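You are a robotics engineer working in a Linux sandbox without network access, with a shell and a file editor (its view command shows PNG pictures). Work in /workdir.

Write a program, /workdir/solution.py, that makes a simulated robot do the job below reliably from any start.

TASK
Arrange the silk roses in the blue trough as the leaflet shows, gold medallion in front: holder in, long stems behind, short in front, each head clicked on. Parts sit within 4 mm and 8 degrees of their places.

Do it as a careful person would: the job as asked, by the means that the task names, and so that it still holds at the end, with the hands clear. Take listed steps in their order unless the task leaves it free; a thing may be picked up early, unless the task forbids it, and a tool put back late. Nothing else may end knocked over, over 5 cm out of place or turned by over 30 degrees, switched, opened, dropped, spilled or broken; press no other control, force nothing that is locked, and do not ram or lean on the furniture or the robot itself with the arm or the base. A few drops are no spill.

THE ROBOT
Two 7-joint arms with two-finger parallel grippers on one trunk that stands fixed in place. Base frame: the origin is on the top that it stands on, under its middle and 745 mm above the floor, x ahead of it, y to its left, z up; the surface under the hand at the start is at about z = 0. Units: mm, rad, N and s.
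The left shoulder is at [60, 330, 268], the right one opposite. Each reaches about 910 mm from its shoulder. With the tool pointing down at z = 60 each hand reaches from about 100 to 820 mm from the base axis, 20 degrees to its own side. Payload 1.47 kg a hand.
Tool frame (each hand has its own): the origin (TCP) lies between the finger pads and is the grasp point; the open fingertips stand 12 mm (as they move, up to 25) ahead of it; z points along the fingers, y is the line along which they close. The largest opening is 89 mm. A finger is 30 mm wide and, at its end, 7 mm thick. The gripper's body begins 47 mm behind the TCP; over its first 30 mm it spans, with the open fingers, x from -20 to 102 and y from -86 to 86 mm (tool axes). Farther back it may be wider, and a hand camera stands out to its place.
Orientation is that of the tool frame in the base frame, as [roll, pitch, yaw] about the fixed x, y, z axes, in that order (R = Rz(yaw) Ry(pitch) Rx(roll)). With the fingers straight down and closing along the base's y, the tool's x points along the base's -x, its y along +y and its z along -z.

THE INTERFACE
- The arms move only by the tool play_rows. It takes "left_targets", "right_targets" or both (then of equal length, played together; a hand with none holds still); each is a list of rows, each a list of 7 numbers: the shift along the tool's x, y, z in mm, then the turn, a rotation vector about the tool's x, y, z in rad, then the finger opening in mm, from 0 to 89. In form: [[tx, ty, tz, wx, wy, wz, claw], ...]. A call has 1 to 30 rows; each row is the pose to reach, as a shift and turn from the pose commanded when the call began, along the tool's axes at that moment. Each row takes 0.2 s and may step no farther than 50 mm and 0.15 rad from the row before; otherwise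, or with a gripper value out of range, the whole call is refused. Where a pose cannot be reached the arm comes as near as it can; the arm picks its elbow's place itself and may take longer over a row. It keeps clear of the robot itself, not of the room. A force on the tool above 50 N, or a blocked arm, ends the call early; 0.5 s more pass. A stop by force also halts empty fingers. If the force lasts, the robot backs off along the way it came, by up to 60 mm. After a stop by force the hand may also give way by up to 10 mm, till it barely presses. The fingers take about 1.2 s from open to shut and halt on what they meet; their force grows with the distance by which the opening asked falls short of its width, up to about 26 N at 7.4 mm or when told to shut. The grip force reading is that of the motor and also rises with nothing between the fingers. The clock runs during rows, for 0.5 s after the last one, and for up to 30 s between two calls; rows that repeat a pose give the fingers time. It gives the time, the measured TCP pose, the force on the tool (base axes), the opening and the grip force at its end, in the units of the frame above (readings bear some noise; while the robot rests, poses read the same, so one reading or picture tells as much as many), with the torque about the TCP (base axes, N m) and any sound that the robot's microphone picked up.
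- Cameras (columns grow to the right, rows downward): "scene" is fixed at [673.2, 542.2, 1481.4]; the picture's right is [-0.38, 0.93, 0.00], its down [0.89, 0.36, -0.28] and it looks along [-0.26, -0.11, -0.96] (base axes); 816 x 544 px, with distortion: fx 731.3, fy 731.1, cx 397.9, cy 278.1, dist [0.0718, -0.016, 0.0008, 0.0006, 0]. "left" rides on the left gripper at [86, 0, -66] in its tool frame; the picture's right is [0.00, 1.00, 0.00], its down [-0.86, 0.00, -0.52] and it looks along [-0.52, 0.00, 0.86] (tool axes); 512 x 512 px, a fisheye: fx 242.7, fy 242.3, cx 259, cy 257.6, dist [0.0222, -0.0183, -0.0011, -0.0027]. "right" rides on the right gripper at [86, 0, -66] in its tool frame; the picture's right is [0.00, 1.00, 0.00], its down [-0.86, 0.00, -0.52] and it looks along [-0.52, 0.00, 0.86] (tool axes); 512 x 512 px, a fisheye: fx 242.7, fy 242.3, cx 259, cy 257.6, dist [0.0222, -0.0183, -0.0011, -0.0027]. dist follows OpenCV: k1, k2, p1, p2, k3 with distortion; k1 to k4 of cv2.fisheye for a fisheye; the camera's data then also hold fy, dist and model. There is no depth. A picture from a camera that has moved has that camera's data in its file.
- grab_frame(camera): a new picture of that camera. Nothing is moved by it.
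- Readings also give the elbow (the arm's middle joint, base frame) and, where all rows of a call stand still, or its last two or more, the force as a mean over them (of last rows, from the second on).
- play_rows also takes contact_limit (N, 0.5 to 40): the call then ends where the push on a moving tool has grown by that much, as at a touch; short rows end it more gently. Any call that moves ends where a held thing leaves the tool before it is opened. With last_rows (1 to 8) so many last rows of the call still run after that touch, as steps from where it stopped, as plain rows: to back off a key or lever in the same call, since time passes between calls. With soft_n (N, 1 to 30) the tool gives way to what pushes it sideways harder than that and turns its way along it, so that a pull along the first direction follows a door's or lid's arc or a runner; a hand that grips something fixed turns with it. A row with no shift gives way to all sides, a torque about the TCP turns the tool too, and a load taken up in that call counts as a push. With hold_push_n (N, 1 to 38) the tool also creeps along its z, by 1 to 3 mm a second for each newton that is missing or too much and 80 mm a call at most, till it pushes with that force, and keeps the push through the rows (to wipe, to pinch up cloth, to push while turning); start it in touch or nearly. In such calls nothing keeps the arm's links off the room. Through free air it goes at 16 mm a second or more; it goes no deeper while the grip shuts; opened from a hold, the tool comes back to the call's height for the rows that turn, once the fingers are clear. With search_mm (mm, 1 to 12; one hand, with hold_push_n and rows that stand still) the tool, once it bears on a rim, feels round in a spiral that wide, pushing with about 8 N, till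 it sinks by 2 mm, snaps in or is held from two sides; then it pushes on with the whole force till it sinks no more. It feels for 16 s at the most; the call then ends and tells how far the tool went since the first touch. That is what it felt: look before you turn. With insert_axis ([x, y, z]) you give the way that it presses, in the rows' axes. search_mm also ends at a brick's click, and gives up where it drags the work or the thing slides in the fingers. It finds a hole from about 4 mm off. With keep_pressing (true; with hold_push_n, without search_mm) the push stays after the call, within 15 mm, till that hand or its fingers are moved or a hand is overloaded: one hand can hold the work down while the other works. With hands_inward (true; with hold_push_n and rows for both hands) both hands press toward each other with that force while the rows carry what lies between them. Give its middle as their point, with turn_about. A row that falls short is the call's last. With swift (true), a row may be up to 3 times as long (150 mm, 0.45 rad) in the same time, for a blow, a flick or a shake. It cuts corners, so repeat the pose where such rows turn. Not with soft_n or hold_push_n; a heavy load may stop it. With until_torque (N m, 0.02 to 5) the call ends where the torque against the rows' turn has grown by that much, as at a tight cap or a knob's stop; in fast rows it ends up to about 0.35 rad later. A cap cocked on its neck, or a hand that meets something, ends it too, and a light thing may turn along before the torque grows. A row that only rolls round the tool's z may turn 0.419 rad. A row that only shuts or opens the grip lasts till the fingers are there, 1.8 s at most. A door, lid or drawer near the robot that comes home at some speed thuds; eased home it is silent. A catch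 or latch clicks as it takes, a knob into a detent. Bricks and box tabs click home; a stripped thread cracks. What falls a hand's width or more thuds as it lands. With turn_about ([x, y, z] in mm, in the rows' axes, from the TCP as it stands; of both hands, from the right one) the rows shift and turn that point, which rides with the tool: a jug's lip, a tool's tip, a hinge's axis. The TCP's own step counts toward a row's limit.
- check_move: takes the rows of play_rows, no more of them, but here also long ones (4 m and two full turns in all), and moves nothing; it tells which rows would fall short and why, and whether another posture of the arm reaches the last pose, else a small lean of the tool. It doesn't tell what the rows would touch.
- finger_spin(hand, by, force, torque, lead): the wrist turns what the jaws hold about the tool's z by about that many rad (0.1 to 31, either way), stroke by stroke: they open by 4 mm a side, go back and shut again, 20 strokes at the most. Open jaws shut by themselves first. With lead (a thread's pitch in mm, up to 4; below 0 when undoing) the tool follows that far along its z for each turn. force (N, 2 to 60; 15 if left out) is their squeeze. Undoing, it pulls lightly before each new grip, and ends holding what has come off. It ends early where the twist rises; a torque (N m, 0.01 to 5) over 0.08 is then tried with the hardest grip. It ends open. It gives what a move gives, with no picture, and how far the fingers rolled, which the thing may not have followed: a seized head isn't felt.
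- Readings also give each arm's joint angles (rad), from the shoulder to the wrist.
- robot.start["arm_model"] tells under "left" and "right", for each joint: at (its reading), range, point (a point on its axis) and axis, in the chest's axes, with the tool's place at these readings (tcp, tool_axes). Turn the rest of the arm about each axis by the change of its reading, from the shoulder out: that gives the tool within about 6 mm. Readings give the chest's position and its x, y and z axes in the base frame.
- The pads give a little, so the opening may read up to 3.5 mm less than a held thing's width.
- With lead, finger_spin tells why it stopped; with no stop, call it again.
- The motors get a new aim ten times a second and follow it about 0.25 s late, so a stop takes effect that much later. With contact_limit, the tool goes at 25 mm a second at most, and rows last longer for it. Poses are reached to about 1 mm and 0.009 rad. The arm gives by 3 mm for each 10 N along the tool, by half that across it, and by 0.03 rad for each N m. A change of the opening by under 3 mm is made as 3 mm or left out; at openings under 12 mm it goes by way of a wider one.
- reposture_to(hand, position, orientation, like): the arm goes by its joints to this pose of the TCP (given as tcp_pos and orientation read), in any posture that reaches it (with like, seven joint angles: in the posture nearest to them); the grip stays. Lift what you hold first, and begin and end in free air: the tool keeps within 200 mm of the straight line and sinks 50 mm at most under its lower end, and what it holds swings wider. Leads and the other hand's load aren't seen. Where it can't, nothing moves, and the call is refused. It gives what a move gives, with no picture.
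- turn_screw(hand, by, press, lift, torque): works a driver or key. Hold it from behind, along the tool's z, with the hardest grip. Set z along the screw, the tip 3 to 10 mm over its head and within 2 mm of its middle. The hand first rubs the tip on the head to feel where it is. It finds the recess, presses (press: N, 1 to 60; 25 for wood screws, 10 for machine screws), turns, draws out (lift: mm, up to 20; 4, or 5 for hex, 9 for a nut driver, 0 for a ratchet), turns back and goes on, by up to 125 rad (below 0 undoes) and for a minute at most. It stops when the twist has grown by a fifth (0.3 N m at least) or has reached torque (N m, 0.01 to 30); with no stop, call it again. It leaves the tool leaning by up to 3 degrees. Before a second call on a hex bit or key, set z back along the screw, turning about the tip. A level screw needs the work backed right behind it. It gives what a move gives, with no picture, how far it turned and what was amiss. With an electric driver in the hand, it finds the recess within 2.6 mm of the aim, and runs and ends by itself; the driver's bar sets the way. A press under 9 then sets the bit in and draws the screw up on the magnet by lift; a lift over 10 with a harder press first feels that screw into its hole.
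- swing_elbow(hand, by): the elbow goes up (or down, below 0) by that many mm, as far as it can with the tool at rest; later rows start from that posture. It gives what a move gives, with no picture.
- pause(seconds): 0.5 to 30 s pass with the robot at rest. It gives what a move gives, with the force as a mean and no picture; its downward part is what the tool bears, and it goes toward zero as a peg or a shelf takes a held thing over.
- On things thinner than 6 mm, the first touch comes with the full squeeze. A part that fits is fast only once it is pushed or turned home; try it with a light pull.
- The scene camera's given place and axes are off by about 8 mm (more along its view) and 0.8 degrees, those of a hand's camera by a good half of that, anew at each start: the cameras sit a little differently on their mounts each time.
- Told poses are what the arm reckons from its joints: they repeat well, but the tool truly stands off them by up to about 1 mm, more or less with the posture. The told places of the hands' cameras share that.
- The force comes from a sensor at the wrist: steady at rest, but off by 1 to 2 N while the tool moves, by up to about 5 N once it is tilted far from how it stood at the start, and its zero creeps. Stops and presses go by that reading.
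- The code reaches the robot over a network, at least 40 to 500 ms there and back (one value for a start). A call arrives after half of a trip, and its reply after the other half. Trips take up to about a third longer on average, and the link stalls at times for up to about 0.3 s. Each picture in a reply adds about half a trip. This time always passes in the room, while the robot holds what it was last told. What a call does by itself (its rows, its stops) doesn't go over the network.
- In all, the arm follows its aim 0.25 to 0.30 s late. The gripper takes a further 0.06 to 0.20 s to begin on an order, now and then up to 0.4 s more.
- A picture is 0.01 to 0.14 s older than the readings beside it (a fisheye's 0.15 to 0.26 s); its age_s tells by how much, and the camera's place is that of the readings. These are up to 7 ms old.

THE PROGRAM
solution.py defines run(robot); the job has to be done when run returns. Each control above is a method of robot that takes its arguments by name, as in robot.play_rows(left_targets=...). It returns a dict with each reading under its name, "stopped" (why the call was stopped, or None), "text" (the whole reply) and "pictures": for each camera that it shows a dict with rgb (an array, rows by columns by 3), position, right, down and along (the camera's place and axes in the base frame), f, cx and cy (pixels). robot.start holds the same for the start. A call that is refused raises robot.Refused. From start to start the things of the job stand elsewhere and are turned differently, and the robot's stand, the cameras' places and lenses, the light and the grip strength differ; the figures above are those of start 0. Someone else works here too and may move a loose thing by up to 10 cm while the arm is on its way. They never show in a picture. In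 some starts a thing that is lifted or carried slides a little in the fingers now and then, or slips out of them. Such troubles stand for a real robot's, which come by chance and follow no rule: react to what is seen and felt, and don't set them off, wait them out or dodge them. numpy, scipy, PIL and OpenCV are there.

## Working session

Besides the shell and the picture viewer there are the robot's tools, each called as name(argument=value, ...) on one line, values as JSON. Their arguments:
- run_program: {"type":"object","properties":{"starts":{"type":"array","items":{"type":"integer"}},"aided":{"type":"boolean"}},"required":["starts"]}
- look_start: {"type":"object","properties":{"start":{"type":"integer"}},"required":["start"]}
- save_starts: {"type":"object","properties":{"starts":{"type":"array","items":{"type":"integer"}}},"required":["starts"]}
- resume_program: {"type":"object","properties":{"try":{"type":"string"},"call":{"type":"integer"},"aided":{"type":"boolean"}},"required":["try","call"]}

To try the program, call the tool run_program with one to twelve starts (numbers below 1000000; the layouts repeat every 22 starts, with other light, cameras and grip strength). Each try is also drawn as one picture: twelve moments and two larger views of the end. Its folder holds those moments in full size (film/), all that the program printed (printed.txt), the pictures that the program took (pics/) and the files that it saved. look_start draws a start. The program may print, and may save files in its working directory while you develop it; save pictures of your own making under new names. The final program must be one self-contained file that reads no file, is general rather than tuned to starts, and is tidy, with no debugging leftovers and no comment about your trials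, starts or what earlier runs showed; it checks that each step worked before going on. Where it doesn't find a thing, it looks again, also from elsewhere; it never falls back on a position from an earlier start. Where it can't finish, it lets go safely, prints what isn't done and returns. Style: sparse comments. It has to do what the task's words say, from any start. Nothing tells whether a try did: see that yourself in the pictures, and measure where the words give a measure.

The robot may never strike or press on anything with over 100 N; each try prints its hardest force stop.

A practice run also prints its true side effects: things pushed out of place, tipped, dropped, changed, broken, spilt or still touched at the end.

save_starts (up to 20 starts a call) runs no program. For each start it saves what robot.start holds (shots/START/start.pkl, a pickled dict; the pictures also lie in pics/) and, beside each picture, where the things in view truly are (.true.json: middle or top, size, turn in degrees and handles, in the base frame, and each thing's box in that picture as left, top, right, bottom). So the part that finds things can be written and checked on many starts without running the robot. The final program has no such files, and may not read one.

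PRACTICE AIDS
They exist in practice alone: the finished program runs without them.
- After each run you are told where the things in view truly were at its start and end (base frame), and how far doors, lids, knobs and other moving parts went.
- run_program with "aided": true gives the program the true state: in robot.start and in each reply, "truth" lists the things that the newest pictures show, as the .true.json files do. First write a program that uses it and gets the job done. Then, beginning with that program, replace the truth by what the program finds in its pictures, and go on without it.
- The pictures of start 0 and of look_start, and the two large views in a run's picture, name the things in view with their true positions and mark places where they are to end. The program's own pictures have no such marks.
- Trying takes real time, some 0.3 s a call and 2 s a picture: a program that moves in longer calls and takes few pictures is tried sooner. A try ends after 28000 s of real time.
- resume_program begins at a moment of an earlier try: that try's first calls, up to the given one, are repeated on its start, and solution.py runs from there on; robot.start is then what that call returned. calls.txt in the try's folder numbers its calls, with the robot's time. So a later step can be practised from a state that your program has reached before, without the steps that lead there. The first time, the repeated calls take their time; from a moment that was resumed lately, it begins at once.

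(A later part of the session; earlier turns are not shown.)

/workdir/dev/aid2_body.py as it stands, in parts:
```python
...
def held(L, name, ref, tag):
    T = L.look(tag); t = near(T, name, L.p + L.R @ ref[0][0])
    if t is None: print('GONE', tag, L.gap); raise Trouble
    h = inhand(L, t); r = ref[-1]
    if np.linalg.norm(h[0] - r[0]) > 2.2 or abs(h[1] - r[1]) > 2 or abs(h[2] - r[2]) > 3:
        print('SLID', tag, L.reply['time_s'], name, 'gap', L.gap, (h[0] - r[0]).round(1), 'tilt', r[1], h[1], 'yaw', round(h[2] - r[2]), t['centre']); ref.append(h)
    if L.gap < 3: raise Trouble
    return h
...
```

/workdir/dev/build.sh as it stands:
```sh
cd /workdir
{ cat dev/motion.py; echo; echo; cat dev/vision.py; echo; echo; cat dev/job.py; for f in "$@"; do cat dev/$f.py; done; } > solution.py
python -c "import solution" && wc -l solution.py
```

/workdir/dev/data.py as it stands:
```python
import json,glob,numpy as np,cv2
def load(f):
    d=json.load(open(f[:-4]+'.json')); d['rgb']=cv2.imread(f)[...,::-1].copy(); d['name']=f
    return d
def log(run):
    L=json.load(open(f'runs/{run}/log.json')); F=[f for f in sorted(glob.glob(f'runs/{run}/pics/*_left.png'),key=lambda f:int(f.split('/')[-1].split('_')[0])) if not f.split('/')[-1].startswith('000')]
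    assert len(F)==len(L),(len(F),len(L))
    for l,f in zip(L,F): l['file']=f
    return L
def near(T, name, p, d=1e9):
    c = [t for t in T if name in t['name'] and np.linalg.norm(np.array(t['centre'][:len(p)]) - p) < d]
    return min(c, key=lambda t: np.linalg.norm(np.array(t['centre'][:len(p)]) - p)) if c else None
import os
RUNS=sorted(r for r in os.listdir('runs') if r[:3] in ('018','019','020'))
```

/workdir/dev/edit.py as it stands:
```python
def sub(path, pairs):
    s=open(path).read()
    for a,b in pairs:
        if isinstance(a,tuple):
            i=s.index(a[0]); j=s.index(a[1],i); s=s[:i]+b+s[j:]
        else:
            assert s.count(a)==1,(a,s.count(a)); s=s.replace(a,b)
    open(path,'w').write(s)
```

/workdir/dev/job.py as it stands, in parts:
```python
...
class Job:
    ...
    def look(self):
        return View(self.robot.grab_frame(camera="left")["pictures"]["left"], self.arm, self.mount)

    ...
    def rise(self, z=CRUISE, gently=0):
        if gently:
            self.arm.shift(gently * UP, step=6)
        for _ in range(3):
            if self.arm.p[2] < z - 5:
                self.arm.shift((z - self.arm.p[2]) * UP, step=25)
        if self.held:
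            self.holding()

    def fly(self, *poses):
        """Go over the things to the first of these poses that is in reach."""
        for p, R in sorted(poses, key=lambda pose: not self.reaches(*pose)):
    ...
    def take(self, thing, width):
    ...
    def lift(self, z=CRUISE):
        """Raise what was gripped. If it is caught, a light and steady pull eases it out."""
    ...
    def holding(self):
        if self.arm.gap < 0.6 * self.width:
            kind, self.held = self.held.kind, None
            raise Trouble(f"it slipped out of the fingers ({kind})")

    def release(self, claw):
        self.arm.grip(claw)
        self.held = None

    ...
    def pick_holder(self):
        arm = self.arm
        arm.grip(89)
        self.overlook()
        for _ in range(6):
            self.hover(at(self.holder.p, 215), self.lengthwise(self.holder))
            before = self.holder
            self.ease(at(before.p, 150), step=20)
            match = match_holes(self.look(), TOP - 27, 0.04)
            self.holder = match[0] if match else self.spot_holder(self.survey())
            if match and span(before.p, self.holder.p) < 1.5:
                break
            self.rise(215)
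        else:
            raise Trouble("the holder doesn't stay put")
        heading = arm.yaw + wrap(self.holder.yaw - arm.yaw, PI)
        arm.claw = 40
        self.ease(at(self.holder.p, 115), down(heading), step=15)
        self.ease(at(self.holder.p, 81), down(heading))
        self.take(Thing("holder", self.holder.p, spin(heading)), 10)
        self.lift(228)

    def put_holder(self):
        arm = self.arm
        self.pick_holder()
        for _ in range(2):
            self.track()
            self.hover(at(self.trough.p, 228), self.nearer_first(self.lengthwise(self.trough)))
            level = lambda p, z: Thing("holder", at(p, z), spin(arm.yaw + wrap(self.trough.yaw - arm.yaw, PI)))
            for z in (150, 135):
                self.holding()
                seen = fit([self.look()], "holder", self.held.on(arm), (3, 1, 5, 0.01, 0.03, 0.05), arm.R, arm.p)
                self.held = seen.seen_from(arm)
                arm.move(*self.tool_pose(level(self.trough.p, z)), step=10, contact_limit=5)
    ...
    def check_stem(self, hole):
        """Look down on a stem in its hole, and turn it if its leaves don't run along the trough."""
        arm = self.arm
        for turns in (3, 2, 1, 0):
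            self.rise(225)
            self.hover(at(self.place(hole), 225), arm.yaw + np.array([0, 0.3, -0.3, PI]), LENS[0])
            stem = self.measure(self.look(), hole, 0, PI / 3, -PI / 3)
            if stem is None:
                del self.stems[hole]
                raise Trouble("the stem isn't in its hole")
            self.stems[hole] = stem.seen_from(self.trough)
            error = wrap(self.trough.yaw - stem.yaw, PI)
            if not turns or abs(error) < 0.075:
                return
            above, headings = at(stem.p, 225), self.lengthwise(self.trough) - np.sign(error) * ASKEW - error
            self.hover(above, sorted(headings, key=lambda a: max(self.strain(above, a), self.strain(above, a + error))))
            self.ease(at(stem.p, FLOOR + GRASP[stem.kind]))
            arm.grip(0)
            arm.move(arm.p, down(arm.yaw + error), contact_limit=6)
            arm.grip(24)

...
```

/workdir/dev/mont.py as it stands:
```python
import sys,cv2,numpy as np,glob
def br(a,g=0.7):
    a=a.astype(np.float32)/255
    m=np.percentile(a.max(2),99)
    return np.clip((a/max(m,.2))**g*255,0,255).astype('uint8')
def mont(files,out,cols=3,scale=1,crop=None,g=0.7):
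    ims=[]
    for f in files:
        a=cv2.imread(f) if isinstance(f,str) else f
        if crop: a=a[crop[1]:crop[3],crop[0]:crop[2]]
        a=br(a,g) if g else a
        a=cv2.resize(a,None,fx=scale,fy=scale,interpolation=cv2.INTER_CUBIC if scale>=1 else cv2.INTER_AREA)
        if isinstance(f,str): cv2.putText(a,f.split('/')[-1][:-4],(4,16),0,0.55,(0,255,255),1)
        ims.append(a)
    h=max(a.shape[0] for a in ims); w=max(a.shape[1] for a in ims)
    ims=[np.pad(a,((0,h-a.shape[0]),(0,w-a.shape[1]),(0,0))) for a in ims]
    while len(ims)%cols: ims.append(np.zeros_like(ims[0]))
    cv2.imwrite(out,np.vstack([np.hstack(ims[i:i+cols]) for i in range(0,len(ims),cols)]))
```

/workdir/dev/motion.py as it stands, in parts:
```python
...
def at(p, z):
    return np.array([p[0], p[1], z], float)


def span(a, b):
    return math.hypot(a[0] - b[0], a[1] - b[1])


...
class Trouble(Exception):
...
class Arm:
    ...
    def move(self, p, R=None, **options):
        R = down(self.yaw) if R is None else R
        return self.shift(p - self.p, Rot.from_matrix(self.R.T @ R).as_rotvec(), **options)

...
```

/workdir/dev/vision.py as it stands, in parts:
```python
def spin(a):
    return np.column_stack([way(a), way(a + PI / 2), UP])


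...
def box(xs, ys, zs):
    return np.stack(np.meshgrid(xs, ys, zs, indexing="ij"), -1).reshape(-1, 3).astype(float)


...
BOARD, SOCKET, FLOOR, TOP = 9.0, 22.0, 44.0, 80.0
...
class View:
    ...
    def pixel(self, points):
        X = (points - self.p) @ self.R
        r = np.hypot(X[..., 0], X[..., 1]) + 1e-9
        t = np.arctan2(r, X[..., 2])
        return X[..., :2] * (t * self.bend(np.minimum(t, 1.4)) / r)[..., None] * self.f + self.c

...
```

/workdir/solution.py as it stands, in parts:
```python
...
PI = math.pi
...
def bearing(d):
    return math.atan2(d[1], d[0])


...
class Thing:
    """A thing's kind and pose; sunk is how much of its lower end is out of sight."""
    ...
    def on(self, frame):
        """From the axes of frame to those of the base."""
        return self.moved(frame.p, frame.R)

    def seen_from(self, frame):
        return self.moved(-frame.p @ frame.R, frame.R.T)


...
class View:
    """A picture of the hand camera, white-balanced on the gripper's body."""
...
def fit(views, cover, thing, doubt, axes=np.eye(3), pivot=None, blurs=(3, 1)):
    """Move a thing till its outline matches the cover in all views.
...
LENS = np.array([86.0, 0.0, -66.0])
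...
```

View /workdir/v/a.png

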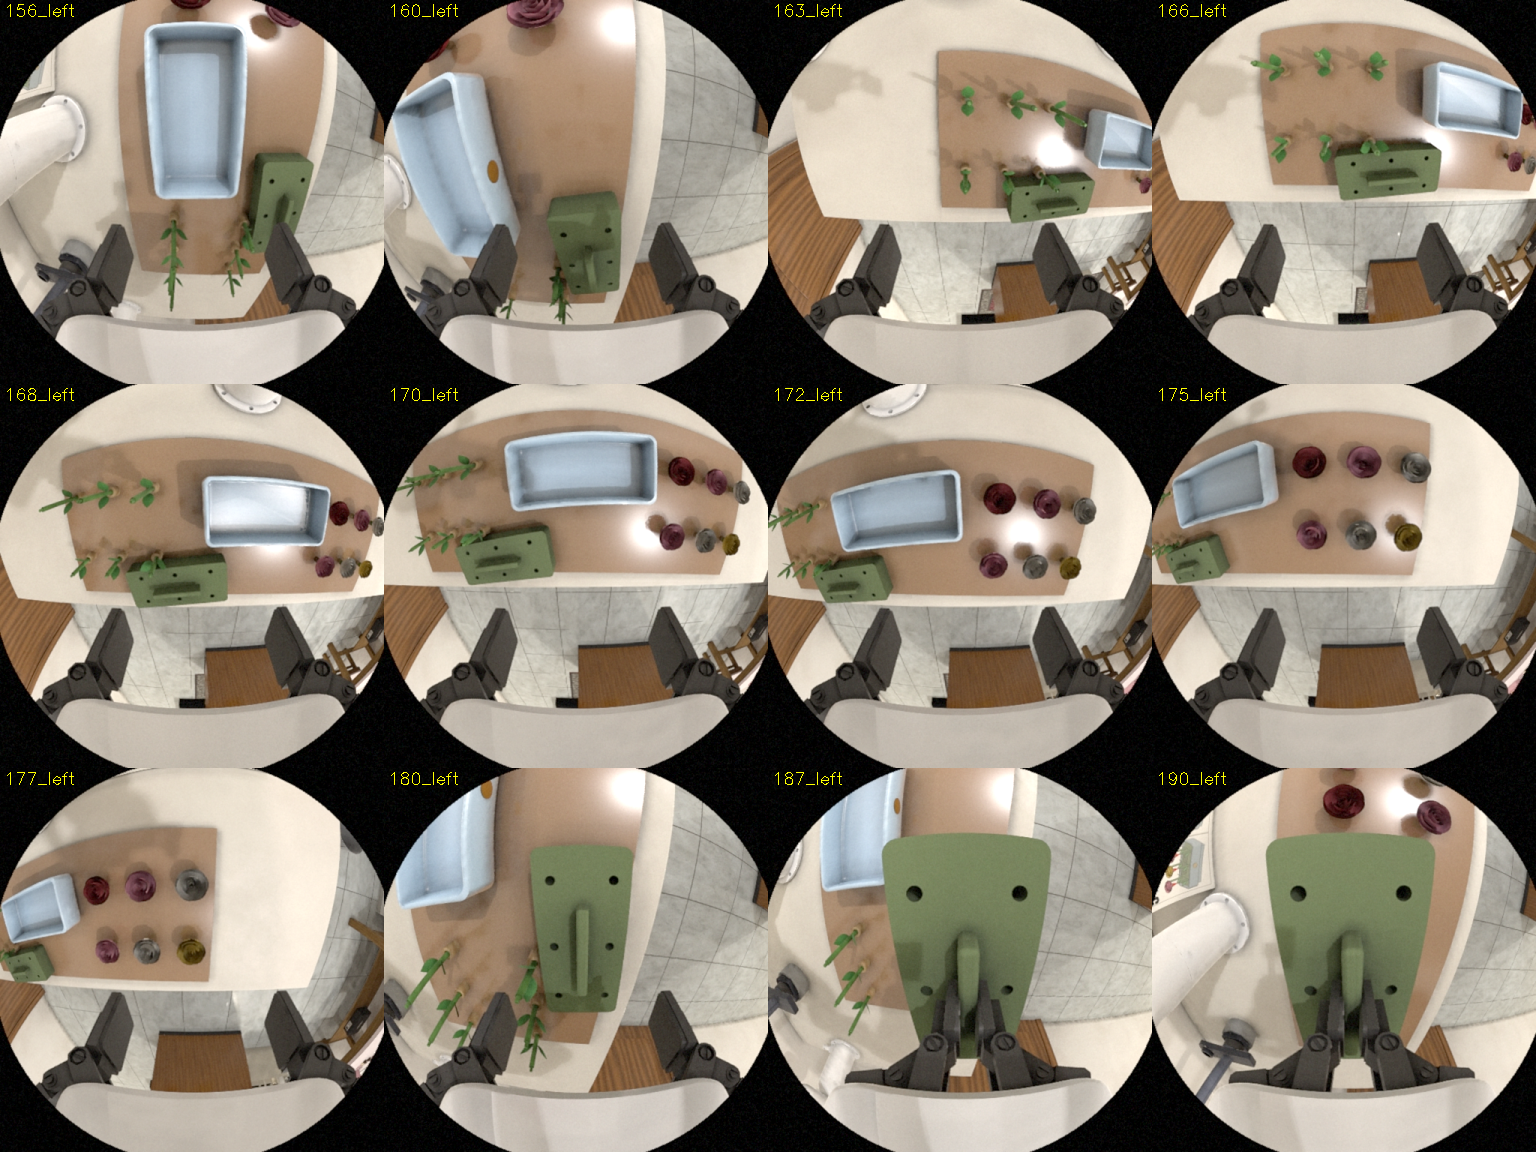

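```bash
cd /workdir && cat > dev/g1.py <<'EOF'
import sys,glob,json,numpy as np,types
sys.path.insert(0,'/workdir'); sys.path.insert(0,'/workdir/dev')
from solution import *
from data import load
def armof(d,gap):
    C=np.column_stack([d['right'],d['down'],d['along']])
    M=np.column_stack([[0,1,0],[-0.857,0,-0.515],[-0.515,0,0.857]])
    R=Rot.from_matrix(C@M.T).as_matrix(); p=np.array(d['position'])-R@LENS
    return types.SimpleNamespace(p=p,R=R,gap=gap,yaw=bearing(R[:,0]))
if __name__=='__main__':
  np.set_printoptions(precision=1,suppress=True)
  for run in sorted(glob.glob('runs/09[05]_*')):
    F=sorted(glob.glob(run+'/pics/*_left.png'))
    out=[]
    for f in F[:60]:
        d=load(f); a=armof(d,10)
        if abs(a.p[2]-228)<2.5 and a.R[2,2]<-0.99:
            v=View(d,a,np.zeros(6)); held=Thing('holder',[0,0,28],np.diag([1.,-1,-1]))
            s=fit([v],'holder',held.on(a),(3,1,5,0.01,0.03,0.05),a.R,a.p); h=s.seen_from(a)
            out.append('%s %s l%.2f s%.2f'%(f[-12:-9],h.p,PI-h.lean,s.share))
            if len(out)==2: break
    print(run[-4:],*out,sep=' | ')
EOF
python dev/g1.py
```

```text
2211 | 074 [ 3.2 -3.  28.9] l0.02 s0.98 | 078 [ 3.3 -3.5 28.6] l0.01 s0.98
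2212 | 066 [ 3.4 -3.9 34.5] l0.02 s0.97 | 070 [ 3.6 -4.1 34.4] l0.01 s0.97
2213 | 070 [ 1.2 -5.  33.7] l0.03 s0.96 | 074 [ 1.4 -5.4 33.6] l0.02 s0.96
2214 | 068 [ 3.5  0.1 34.8] l0.02 s0.99 | 072 [ 3.6  0.  34.8] l0.01 s0.99
2215 | 076 [-1.3 -1.  34.6] l0.02 s0.98 | 080 [-1.1 -1.6 34.7] l0.01 s0.99
2216 | 066 [ 1.9  0.2 29.6] l0.01 s0.99 | 070 [ 2.1  0.2 29.4] l0.01 s0.99
2217 | 066 [-10.3  -6.4  35.9] l0.04 s0.95 | 070 [-10.1  -6.3  35.8] l0.05 s0.95
2218 | 077 [-1.9  2.7 29.3] l0.02 s0.98 | 081 [-1.8  2.9 29.3] l0.02 s0.98
2219 | 068 [-7.4  2.9 34. ] l0.02 s0.98 | 071 [-7.4  2.6 33.7] l0.02 s0.98
2220 | 077 [ 0.8 -0.5 37. ] l0.01 s0.99 | 079 [ 0.8 -0.5 36.7] l0.01 s0.99
2221 | 066 [ 0.6 -5.7 29.5] l0.04 s0.96 | 070 [ 0.7 -6.1 29.5] l0.02 s0.96
2222 | 074 [-1.2 -0.1 34.5] l0.01 s0.99 | 078 [-1.1 -0.2 34.7] l0.00 s0.99
2223 | 071 [ 0.3 -0.3 38.6] l0.01 s0.98 | 074 [ 0.4 -0.1 38.5] l0.01 s0.98
2224 | 067 [-5.7 -5.1 37. ] l0.03 s0.96 | 071 [-5.7 -4.8 36.7] l0.04 s0.96
2225 | 066 [-1.  -2.6 31.6] l0.02 s0.97 | 070 [-0.9 -2.7 31.2] l0.02 s0.97
2226 | 085 [-0.1  1.4 35.7] l0.02 s0.98 | 089 [-0.1  1.5 35.5] l0.02 s0.98
2227 | 077 [-0.1  1.3 32.2] l0.01 s0.98 | 081 [ 0.   1.7 32.1] l0.01 s0.99
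2228 | 070 [20.5  2.6 49.5] l0.50 s0.44 | 074 [13.1  1.9 44.7] l0.50 s0.47
2229 | 068 [ 3.9 -0.3 29.6] l0.02 s0.99 | 072 [ 4.  -0.2 29.5] l0.02 s0.99
2230 | 066 [-2.8 -0.  29.7] l0.01 s0.99 | 070 [-2.6  0.3 29.6] l0.00 s0.99
2231 | 076 [ 4.2  1.5 32.2] l0.02 s0.98 | 080 [ 4.4  1.5 32.1] l0.01 s0.98
2232 | 071 [ 4.3  5.2 34.4] l0.03 s0.97 | 075 [ 4.4  4.8 34.8] l0.04 s0.97
2238 | 066 [ 2.1 -0.7 25.1] l0.02 s0.99 | 070 [ 2.3 -0.5 24.9] l0.01 s0.99
```

```bash
cd /workdir && cat > dev/g2.py <<'EOF'
import sys
sys.path.insert(0,'/workdir/dev')
from g1 import *
from mont import mont
run=sys.argv[1]; P=np.array([float(sys.argv[2]),float(sys.argv[3]),100.])
ims=[]
for f in sorted(glob.glob(run+'/pics/*_left.png'))[1:]:
    d=load(f); a=armof(d,24); v=View(d,a,np.zeros(6))
    if span(v.p,P)<float(sys.argv[4]) and int(f[-12:-9])>int(sys.argv[5]):
        # top-down rectified crop at z=100
        g=box(np.arange(-40,40,.33),np.arange(-40,40,.33),[0])+P
        px=v.pixel(g).reshape(243,243,2).astype(np.float32)
        im=cv2.remap(d['rgb'][...,::-1].copy(),px,None,cv2.INTER_CUBIC)
        cv2.putText(im,'%s z%d'%(f[-12:-9],a.p[2]),(3,14),0,0.5,(0,255,255),1); ims.append(im)
mont(ims[:18],'v/a.png',cols=6)
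EOF
python dev/g2.py runs/095_start2232 212 383 110 100
```

```text
(no output)
```

View /workdir/v/a.png

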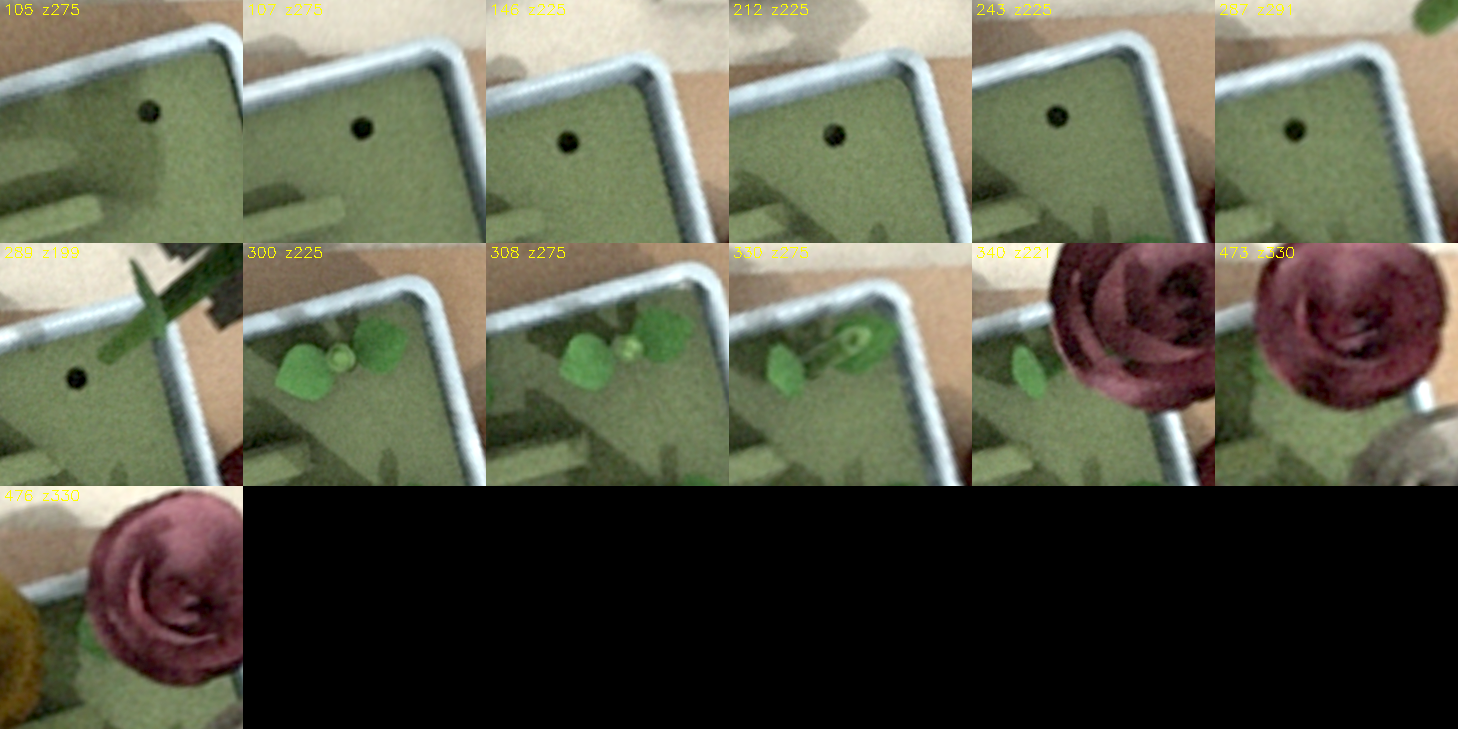

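```bash
cd /workdir && cat > dev/g3.py <<'EOF'
import sys
sys.path.insert(0,'/workdir/dev')
from g1 import *
from mont import mont
run='runs/095_start2232'; P=np.array([212,383,100.]); ims=[]
for k in (300,308,330):
    d=load(run+'/pics/%03d_left.png'%k); a=armof(d,24); v=View(d,a,np.zeros(6))
    s=fit([v],'stem on holder',Thing('short',at(P,FLOOR),spin(np.radians(-75)),TOP-FLOOR),(4,4,0,0,0,.3),blurs=(5,3,1))
    t=fit([v],'filled trough',Thing('trough',[257,328,0],spin(np.radians(-75))),(9,9,0,0,0,.2))
    print(k,s.p.round(1),np.degrees(s.yaw).round(1),round(s.share,2),'trough',t.p.round(1),np.degrees(t.yaw).round(1))
    g=box(np.arange(-35,35,.14),np.arange(-35,35,.14),[0])@spin(np.radians(-75)).T+at(s.p,105); n=500
    im=cv2.remap(d['rgb'][...,::-1].copy(),v.pixel(g).reshape(n,n,2).astype(np.float32),None,cv2.INTER_CUBIC); cv2.line(im,(250,0),(250,499),(0,255,255)); ims.append(im)
mont(ims,'v/a.png',cols=3)
EOF
python dev/g3.py; sed -n 255,305p runs/095_start2232/calls.txt | awk '{printf "%s:%s:%s ", $1,$2,substr($4,1,4)} END{print ""}'; cat dev/dbg.py
```

```text
300 [209.6 375.2  44. ] -70.9 0.99 trough [255.1 319.4   0. ] -74.8
308 [205.9 387.9  44. ] -72.6 0.97 trough [251.6 333.5   0. ] -74.7
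330 [209.2 372.9  44. ] -74.1 0.94 trough [253.4 319.6   0. ] -74.8
255:402.9:play 256:404.5:play 257:406.1:repo 258:406.3:grab 259:408.6:play 260:409.9:play 261:413.5:repo 262:413.7:grab 263:415.6:repo 264:415.7:grab 265:419.3:repo 266:419.5:grab 267:422.1:repo 268:422.2:grab 269:424.1:repo 270:424.2:grab 271:427.5:repo 272:427.7:grab 273:432.1:repo 274:438.2:play 275:438.4:grab 276:440.8:play 277:441.0:grab 278:443.5:play 279:445.8:play 280:447.5:play 281:449.9:play 282:452.0:repo 283:454.0:repo 284:456.9:repo 285:457.1:grab 286:461.5:play 287:462.6:play 288:463.8:play 289:466.2:play 290:468.6:play 291:469.5:play 292:471.0:play 293:472.4:play 294:472.6:grab 295:474.1:play 296:479.8:repo 297:485.9:play 298:486.1:grab 299:488.5:play 300:488.7:grab 301:491.3:play 302:493.5:play 303:495.2:play 304:497.6:play 305:501.0:repo 


import json, pickle, traceback, sys as _sys
np.set_printoptions(precision=2, suppress=True, linewidth=200)
LOG = []; TXT = open('dbg.txt', 'w'); STATE = {'t': 0, 'truth': []}
def note(*a): print('%6.1f' % STATE['t'], *a, file=TXT, flush=True)
_read = Arm.read
def read(s, rep):
    _read(s, rep); STATE['t'] = rep['time_s']
    x = [l[:160] for l in rep['text'].split('\n') if not l.startswith(('right_', 'left_', 'chest', 'time', 'left joints', 'right joints')) and not any(k in l for k in ('picture', 'hardest press', 'stops so far'))]
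    if x: note('  X', s.p, s.force, x)
Arm.read = read
def look(s):
    rep = s.robot.grab_frame(camera='left'); STATE['truth'] = rep.get('truth', [])
    f = _sys._getframe(1); tag = f.f_code.co_name + '<' + f.f_back.f_code.co_name
    LOG.append(dict(tag=tag, truth=STATE['truth'], p=s.arm.p.tolist(), R=s.arm.R.tolist(), yaw=s.arm.yaw, gap=s.arm.gap, t=STATE['t'], q=s.arm.q.tolist(), mount=s.mount.tolist(),
                    held=s.held and [s.held.kind, s.held.p.tolist(), s.held.R.tolist()], placed=[[t.kind, t.p.tolist(), t.R.tolist()] for t in s.placed()]))
    json.dump(LOG, open('log.json', 'w'))
    note('look', len(LOG) - 1, tag, s.arm.p, round(s.arm.yaw, 2), s.arm.gap)
    return View(rep['pictures']['left'], s.arm, s.mount)
Job.look = look
def truth_of(t):
    key = {'long': 'rose stem', 'short': 'rose stem', 'trough': 'trough', 'holder': 'holder'}.get(t.kind, 'silk')
    c = t.point([0, 0, {'long': 64, 'short': 46.5, 'trough': 47, 'holder': -10}.get(t.kind, -10.5)])
    T = [u for u in STATE['truth'] if key in u['name']]
    if not T: return ''
    u = min(T, key=lambda u: np.linalg.norm(c - u['centre']))
    return 'err %s yaw %.1f tilt %.1f/%d' % (c - u['centre'], wrap(math.degrees(t.yaw) - u['yaw'], 360 if t.kind in LENGTH else 180), math.degrees(t.lean), u['tilt'])
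_fit = fit
def fit(views, cover, thing, *a, **k):
    r = _fit(views, cover, thing, *a, **k); who = _sys._getframe(1).f_code.co_name
    if who not in ('<listcomp>', '<genexpr>', 'fit_head') and not (who == 'best_fit' and (len(k.get('blurs')) == 1 or r.lean == 0 and r.share > 0.75)):
        note('  fit', who, r.kind, r.p, 'd', r.p - thing.p, 'dyaw %.1f share %.2f' % (math.degrees(wrap(r.yaw - thing.yaw)), r.share), truth_of(r))
    return r
def spy(name, show=lambda s, r: ''):
    f = getattr(Job, name)
    def g(s, *a, **k):
        r = f(s, *a, **k); note(name, show(s, r)); return r
    setattr(Job, name, g)
spy('study', lambda s, r: '%s %s yaw %.1f share %.2f %s' % (r.kind, r.p, math.degrees(r.yaw), r.share, truth_of(r)))
spy('spot_board', lambda s, r: '%s %.1f %s' % (s.board.p, math.degrees(s.board.yaw), [(t['centre'], t['yaw']) for t in STATE['truth'] if 'board' in t['name']]))
spy('prepare', lambda s, r: '%s trough %s %.1f' % (s.mount * [1, 1, 1, 1e3, 1e3, 1e3], s.trough.p, math.degrees(s.trough.yaw)))
spy('sight', lambda s, r: 'held %s' % (s.held.p)); spy('gauge', lambda s, r: 'held %s %s %s' % (s.held.p, truth_of(s.held.on(s.arm)), 'FIRM' * int(s.firm))); spy('spot_hole', lambda s, r: r)
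spy('aim', lambda s, r: s.held.on(s.arm).p)
spy('take', lambda s, r: '%s %s gap %.1f' % (s.held.kind, s.held.p, s.arm.gap))
spy('take_stock', lambda s, r: [(t.kind, t.middle().round().tolist(), round(t.lean, 1)) for t in s.loose if t.kind in LENGTH] + [len(s.loose)])
spy('lift', lambda s, r: s.arm.force); spy('peck', lambda s, r: r); spy('put_stem'); spy('stand_up'); spy('put_head'); spy('put_holder')
_cal = calibrate
def calibrate(s):
    r = _cal(s); note('calibrate', len(s), r[0] * [1, 1, 1, 1e3, 1e3, 1e3], r[2], truth_of(r[1])); return r
_init = Trouble.__init__
Trouble.__init__ = lambda s, *a: (note('TROUBLE', *a), Exception.__init__(s, *a))[1]

spy('lay_down', lambda s, r: '%s %s %.0f' % (r.kind, r.middle(), math.degrees(bearing(r.R[:, 2]))))
spy('study_fallen', lambda s, r: '%s %s %.0f lean %.0f share %.2f %s' % (r.kind, r.middle(), math.degrees(bearing(r.R[:, 2])), math.degrees(r.lean), r.share, truth_of(r)))
spy('grip_fallen', lambda s, r: 'tool z %s held z %s q %s' % (s.arm.R[:, 2], s.held.R[:, 2], s.arm.q))
_run = Job.run
def run_(s):
    try:
        _run(s)
    except Exception:
        note(traceback.format_exc()); print(traceback.format_exc())
    s.look()
Job.run = run_
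```

View /workdir/v/a.png

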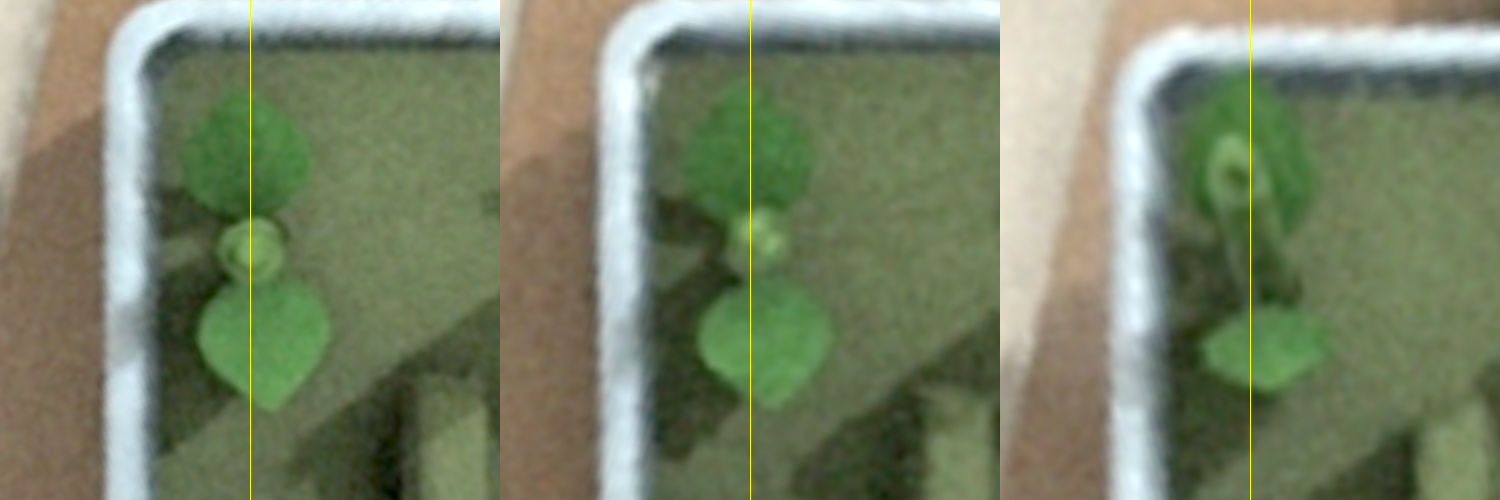

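```bash
cd /workdir && for d in runs/0[6-9]*; do if ! grep -q "DROP\|def run_drop\|_drop" $d/solution.py 2>/dev/null; then cat $d/printed.txt 2>/dev/null | cut -c1-90 | sort -u | sed "s|$| @${d#runs/}|"; fi; done | awk -F' @' '{n[$1]++; r[$1]=r[$1]" "$2} END{for(k in n) print n[k], k, "::", substr(r[k],length(r[k])-70)}' | sort -rn | head -50; ls runs | grep -c '^0[6-9]'
```

```text
7 not done: white head in place 5 :: _start14 069_start36 069_start58 069_start674 069_start696 069_start718
7 not done: white head in place 1 :: _start14 069_start36 069_start58 069_start674 069_start696 069_start718
7 not done: pink head in place 0 :: tart36 069_start58 069_start674 069_start696 069_start718 090_start2216
6 not done: yellow head in place 2 :: _start14 069_start36 069_start58 069_start674 069_start696 069_start718
6 not done: red head in place 3 :: _start14 069_start36 069_start58 069_start674 069_start696 069_start718
6 not done: pink head in place 4 :: _start14 069_start36 069_start58 069_start674 069_start696 069_start718
5 holder: the grip missed (holder) ::  061_start1137 067_start664 068_start674 086_start2210 095_start2226
4 right_finger_gap: 88.8 ::  075_start1006 076_start1006 091_start2216 092_start2216
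4 long stem: it slipped out of the fingers (long) ::  061_start1137 068_start674 095_start2229 095_start2230
3 chest axes: [[1.0, 0.0, 0.0], [0.0, 1.0, 0.0], [0.0, 0.0, 1.0]] ::  075_start1006 076_start1006 091_start2216
2 white head: it slipped out of the fingers (white) ::  061_start1137 090_start2211
2 stops so far: 1 ::  075_start1006 076_start1006
2 right_orientation: [-3.14, -0.005, 1.574] ::  075_start1006 076_start1006
2 right_orientation: [-3.14, -0.002, 1.574] ::  091_start2216 092_start2216
2 right_moment: [-0.03, 0.02, 0.02] ::  075_start1006 076_start1006
2 right_joint angles: [0.26, -0.183, -0.337, 1.791, -0.056, 1.525, -1.641] ::  075_start1006 076_start1006
2 right_gripper_force: 0.1 ::  075_start1006 076_start1006
2 right_gripper_force: 0.0 ::  091_start2216 092_start2216
2 right_elbow: [60.1, -348.1, 565.1] ::  091_start2216 092_start2216
2 right_elbow: [59.8, -348.1, 564.9] ::  075_start1006 076_start1006
2 left_gripper_force: 0.1 ::  075_start1006 076_start1006
2 left_finger_gap: 16.0 ::  075_start1006 076_start1006
2 holder: the hand touched something ::  067_start676 069_start696
2 hardest press of base, trunk or arm so far: 93 N ::  075_start1006 076_start1006
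2 chest position: [0.1, -0.1, 268.0] ::  075_start1006 076_start1006
2 chest position: [-0.1, -0.0, 268.1] ::  091_start2216 092_start2216
2 Traceback (most recent call last): ::  091_start2216 092_start2216
2 KeyError: 'time_s' ::  091_start2216 092_start2216
2 -1 0.25 [] [-2.73  0.26  2.75  2.02 -0.03  1.5   0.04] ::  080_start10 080_start18
2   File "solution.py", line 5, in run ::  091_start2216 092_start2216
2   File "<frozen runpy>", line 88, in _run_code ::  091_start2216 092_start2216
2   File "<frozen runpy>", line 203, in _run_module_as_main ::  091_start2216 092_start2216
2     print(r['time_s'], r['left_finger_gap'], [(t['centre'], t.get('tilt'), t['yaw']) for t ::  091_start2216 092_start2216
2     got = runpy.run_path("solution.py")["run"](Robot()) ::  091_start2216 092_start2216
2           ~^^^^^^^^^^ ::  091_start2216 092_start2216
1 {'stopped': None, 'text': 'every row is in reach', 'every row is in reach': ''} ::  072_start1020
1 {'stopped': None, 'text': "left hand would fall short: row 1 (row 1: the arm would meet th ::  072_start1020
1 white head: the head isn't where it was ::  061_start1137
1 white head: none is seen ::  061_start1137
1 up tcp [500.5 -96.9 151.2] gap 8.0 stem in tool [-33.1   0.5  16.3] 96 58.0 ['left_gripper ::  094_start2216
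1 up tcp [500.4 -97.5 126.7] gap 8.0 stem in tool [-33.3  -0.1  15.8] 96 58.0 ['left_gripper ::  094_start2216
1 up tcp [500.4 -97.3 101. ] gap 8.0 stem in tool [-33.2   0.1  16.1] 96 58.0 ['left_gripper ::  094_start2216
1 up tcp [500.2 -97.3  76.5] gap 8.0 stem in tool [-33.1  -0.   15.6] 96 58.0 ['left_gripper ::  094_start2216
1 up tcp [500.1 -96.9 176. ] gap 8.0 stem in tool [-33.3  -0.6  16.1] 96 58.0 ['left_gripper ::  094_start2216
1 up tcp [500.  -97.9 227.2] gap 8.0 stem in tool [-33.2  -0.6  16.3] 96 58.0 ['left_gripper ::  094_start2216
1 up tcp [500.  -97.5 276. ] gap 8.0 stem in tool [-33.8   0.2  16.1] 96 58.0 ['left_gripper ::  094_start2216
1 up tcp [500.  -97.3 251.5] gap 8.0 stem in tool [-33.7   0.4  15.6] 96 58.0 ['left_gripper ::  094_start2216
1 up tcp [499.9 -97.6 202. ] gap 8.0 stem in tool [-33.8   0.1  16.1] 96 58.0 ['left_gripper ::  094_start2216
1 up tcp [499.1 -98.  301.6] gap 8.0 stem in tool [-32.8   0.2  15.7] 96 58.0 ['left_gripper ::  094_start2216
160
```

```bash
cd /workdir/dev && cp job.py job_v7.bak && PYTHONPATH=.:$PYTHONPATH python - <<'EOF'
from edit import sub
sub('job.py', [
('''        self.take(Thing("holder", self.holder.p, spin(heading)), 10)
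        self.lift(228)
''', '''        self.take(Thing("holder", self.holder.p, spin(heading)), 10)
        if not self.sight_holder():
            self.release(40)
            raise Trouble("the holder has moved")
        self.lift(228)

    def sight_holder(self):
        """Measure the held holder. True if it hangs about level, by the middle of its handle."""
        arm = self.arm
        self.holding()
        seen = fit([self.look()], "holder", self.held.on(arm), (3, 1, 5, 0.01, 0.03, 0.05), arm.R, arm.p)
        self.held = seen.seen_from(arm)
        return seen.share > 0.85 and seen.lean < 0.3 and abs(self.held.p[0]) < 18
'''),
('''                self.holding()
                seen = fit([self.look()], "holder", self.held.on(arm), (3, 1, 5, 0.01, 0.03, 0.05), arm.R, arm.p)
                self.held = seen.seen_from(arm)
                arm.move(''', '''                if not self.sight_holder():
                    raise Trouble("the holder has slid in the fingers")
                arm.move('''),
('abs(error) < 0.075', 'abs(error) < 0.05'),
])
EOF
cd .. && sh dev/build.sh dbg
```

```text
1544 solution.py
```

run_program(starts=[2228,2232,2229,2230], aided=true)

```text
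start 2228: the program ran to its end; ended at 847 s after 418 calls; force stops 0; side effects: none; picture: runs/096_start2228/film.png
truly, at the start (base frame, mm): blue flower trough middle [304.0, 350.0, 47.0], turned 93.0 degrees; green stem holder middle [446.0, 337.0, 43.0], turned 89.0 degrees; long rose stem middle [270.0, 11.0, 73.0], turned 179.0 degrees; long rose stem middle [271.0, 86.0, 73.0], turned 179.0 degrees; long rose stem middle [273.0, 161.0, 73.0], turned 179.0 degrees; short rose stem middle [400.0, 8.0, 56.0], turned 179.0 degrees; short rose stem middle [401.0, 83.0, 56.0], turned 179.0 degrees; short rose stem middle [403.0, 158.0, 56.0], turned 179.0 degrees; white silk rose middle [412.0, 595.0, 42.0], turned 89.0 degrees; red silk rose middle [290.0, 515.0, 42.0], turned 89.0 degrees; white silk rose middle [293.0, 679.0, 42.0], turned 89.0 degrees; pink silk rose middle [410.0, 513.0, 42.0], turned 89.0 degrees; yellow silk rose middle [413.0, 677.0, 42.0], turned 89.0 degrees; pink silk rose middle [292.0, 597.0, 42.0], turned 89.0 degrees; brown work board middle [346.0, 339.0, 16.0], turned 89.0 degrees
truly, at the end (base frame, mm): blue flower trough middle [304.0, 350.0, 47.0], turned 93.0 degrees; green stem holder middle [303.0, 350.0, 70.0], turned 93.0 degrees; long rose stem middle [278.0, 282.0, 108.0], turned 92.0 degrees; long rose stem middle [271.0, 414.0, 108.0], turned 93.0 degrees; long rose stem middle [275.0, 349.0, 108.0], turned 93.0 degrees; short rose stem middle [334.0, 286.0, 91.0], turned 93.0 degrees; short rose stem middle [327.0, 417.0, 91.0], turned 93.0 degrees; short rose stem middle [331.0, 351.0, 91.0], turned 93.0 degrees; white silk rose middle [278.0, 282.0, 185.0], turned 91.0 degrees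; red silk rose middle [275.0, 349.0, 185.0], turned 91.0 degrees; white silk rose middle [271.0, 414.0, 185.0], turned 91.0 degrees; pink silk rose middle [334.0, 286.0, 150.0], turned 92.0 degrees; yellow silk rose middle [331.0, 351.0, 150.0], turned 91.0 degrees; pink silk rose middle [327.0, 417.0, 150.0], turned 91.0 degrees; brown work board middle [347.0, 339.0, 16.0], turned 89.0 degrees

start 2232: the program ran to its end; ended at 855 s after 510 calls; force stops 0; side effects: none; picture: runs/096_start2232/film.png
truly, at the start (base frame, mm): blue flower trough middle [257.0, 328.0, 47.0], turned -75.0 degrees; green stem holder middle [421.0, 311.0, 43.0], turned 92.0 degrees; long rose stem middle [262.0, -25.0, 73.0], turned -178.0 degrees; long rose stem middle [260.0, 50.0, 73.0], turned -178.0 degrees; long rose stem middle [257.0, 125.0, 73.0], turned -178.0 degrees; short rose stem middle [392.0, -20.0, 56.0], turned -178.0 degrees; short rose stem middle [390.0, 55.0, 56.0], turned -178.0 degrees; short rose stem middle [387.0, 130.0, 56.0], turned -178.0 degrees; white silk rose middle [372.0, 566.0, 42.0], turned 92.0 degrees; red silk rose middle [255.0, 480.0, 42.0], turned 92.0 degrees; white silk rose middle [249.0, 644.0, 42.0], turned 92.0 degrees; pink silk rose middle [374.0, 484.0, 42.0], turned 92.0 degrees; yellow silk rose middle [369.0, 648.0, 42.0], turned 92.0 degrees; pink silk rose middle [252.0, 562.0, 42.0], turned 92.0 degrees; rose leaflet middle [24.0, 654.0, 133.0], turned 90.0 degrees; brown work board middle [321.0, 307.0, 16.0], turned 92.0 degrees
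truly, at the end (base frame, mm): blue flower trough middle [257.0, 328.0, 47.0], turned -75.0 degrees; green stem holder middle [256.0, 327.0, 70.0], turned 106.0 degrees; long rose stem middle [265.0, 398.0, 108.0], turned -74.0 degrees; long rose stem middle [301.0, 272.0, 108.0], turned -74.0 degrees; long rose stem middle [283.0, 335.0, 108.0], turned -74.0 degrees; short rose stem middle [212.0, 384.0, 91.0], turned -74.0 degrees; short rose stem middle [247.0, 257.0, 91.0], turned -72.0 degrees; short rose stem middle [229.0, 320.0, 91.0], turned -71.0 degrees; white silk rose middle [265.0, 398.0, 185.0], turned -75.0 degrees; red silk rose middle [283.0, 335.0, 185.0], turned -75.0 degrees; white silk rose middle [301.0, 272.0, 185.0], turned -76.0 degrees; pink silk rose middle [212.0, 384.0, 150.0], turned -75.0 degrees; yellow silk rose middle [229.0, 320.0, 150.0], turned -76.0 degrees; pink silk rose middle [247.0, 257.0, 150.0], turned -75.0 degrees; brown work board middle [321.0, 307.0, 16.0], turned 92.0 degrees

start 2229: the program ran to its end; ended at 804 s after 509 calls; force stops 0; side effects: none; picture: runs/096_start2229/film.png
truly, at the start (base frame, mm): blue flower trough middle [309.0, 347.0, 47.0], turned 92.0 degrees; green stem holder middle [455.0, 376.0, 43.0], turned -105.0 degrees; long rose stem middle [296.0, 17.0, 73.0], turned -178.0 degrees; long rose stem middle [293.0, 91.0, 73.0], turned -178.0 degrees; long rose stem middle [290.0, 166.0, 73.0], turned -178.0 degrees; short rose stem middle [426.0, 21.0, 56.0], turned -178.0 degrees; short rose stem middle [423.0, 96.0, 56.0], turned -178.0 degrees; short rose stem middle [420.0, 171.0, 56.0], turned -178.0 degrees; white silk rose middle [405.0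, 608.0, 42.0], turned 92.0 degrees; red silk rose middle [288.0, 522.0, 42.0], turned 92.0 degrees; white silk rose middle [282.0, 685.0, 42.0], turned 92.0 degrees; pink silk rose middle [408.0, 526.0, 42.0], turned 92.0 degrees; yellow silk rose middle [402.0, 690.0, 42.0], turned 92.0 degrees; pink silk rose middle [285.0, 604.0, 42.0], turned 92.0 degrees; brown work board middle [354.0, 349.0, 16.0], turned 92.0 degrees
truly, at the end (base frame, mm): blue flower trough middle [309.0, 347.0, 47.0], turned 92.0 degrees; green stem holder middle [309.0, 348.0, 70.0], turned -87.0 degrees; long rose stem middle [285.0, 281.0, 108.0], turned 94.0 degrees; long rose stem middle [278.0, 413.0, 108.0], turned 94.0 degrees; long rose stem middle [282.0, 347.0, 108.0], turned 93.0 degrees; short rose stem middle [341.0, 284.0, 91.0], turned 94.0 degrees; short rose stem middle [335.0, 416.0, 91.0], turned 93.0 degrees; short rose stem middle [337.0, 350.0, 91.0], turned 95.0 degrees; white silk rose middle [285.0, 281.0, 185.0], turned 91.0 degrees; red silk rose middle [282.0, 347.0, 185.0], turned 91.0 degrees; white silk rose middle [278.0, 413.0, 185.0], turned 91.0 degrees; pink silk rose middle [341.0, 284.0, 150.0], turned 92.0 degrees; yellow silk rose middle [337.0, 350.0, 150.0], turned 91.0 degrees; pink silk rose middle [335.0, 416.0, 150.0], turned 91.0 degrees; brown work board middle [354.0, 349.0, 16.0], turned 92.0 degrees
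holder: it slipped out of the fingers (holder)

start 2230: the program ran to its end; ended at 700 s after 447 calls; force stops 0; side effects: none; picture: runs/096_start2230/film.png
truly, at the start (base frame, mm): blue flower trough middle [307.0, 278.0, 47.0], turned 90.0 degrees; green stem holder middle [452.0, 278.0, 43.0], turned 90.0 degrees; long rose stem middle [283.0, -52.0, 73.0], turned -180.0 degrees; long rose stem middle [283.0, 23.0, 73.0], turned -180.0 degrees; long rose stem middle [283.0, 98.0, 73.0], turned -180.0 degrees; short rose stem middle [413.0, -52.0, 56.0], turned -180.0 degrees; short rose stem middle [413.0, 23.0, 56.0], turned -180.0 degrees; short rose stem middle [413.0, 98.0, 56.0], turned -180.0 degrees; white silk rose middle [411.0, 535.0, 42.0], turned 90.0 degrees; red silk rose middle [291.0, 453.0, 42.0], turned 90.0 degrees; white silk rose middle [291.0, 617.0, 42.0], turned 90.0 degrees; pink silk rose middle [411.0, 453.0, 42.0], turned 90.0 degrees; yellow silk rose middle [411.0, 617.0, 42.0], turned 90.0 degrees; pink silk rose middle [291.0, 535.0, 42.0], turned 90.0 degrees; brown work board middle [352.0, 278.0, 16.0], turned 90.0 degrees
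truly, at the end (base frame, mm): blue flower trough middle [307.0, 278.0, 47.0], turned 90.0 degrees; green stem holder middle [306.0, 278.0, 70.0], turned 90.0 degrees; long rose stem middle [278.0, 212.0, 108.0], turned 90.0 degrees; long rose stem middle [277.0, 345.0, 108.0], turned 90.0 degrees; long rose stem middle [277.0, 279.0, 108.0], turned 90.0 degrees; short rose stem middle [334.0, 213.0, 91.0], turned 90.0 degrees; short rose stem middle [333.0, 345.0, 91.0], turned 90.0 degrees; short rose stem middle [333.0, 279.0, 91.0], turned 90.0 degrees; white silk rose middle [278.0, 212.0, 185.0], turned 90.0 degrees; red silk rose middle [277.0, 279.0, 185.0], turned 90.0 degrees; white silk rose middle [277.0, 345.0, 185.0], turned 89.0 degrees; pink silk rose middle [334.0, 213.0, 150.0], turned 89.0 degrees; yellow silk rose middle [333.0, 279.0, 150.0], turned 89.0 degrees; pink silk rose middle [333.0, 345.0, 150.0], turned 88.0 degrees; brown work board middle [352.0, 278.0, 16.0], turned 90.0 degrees
```

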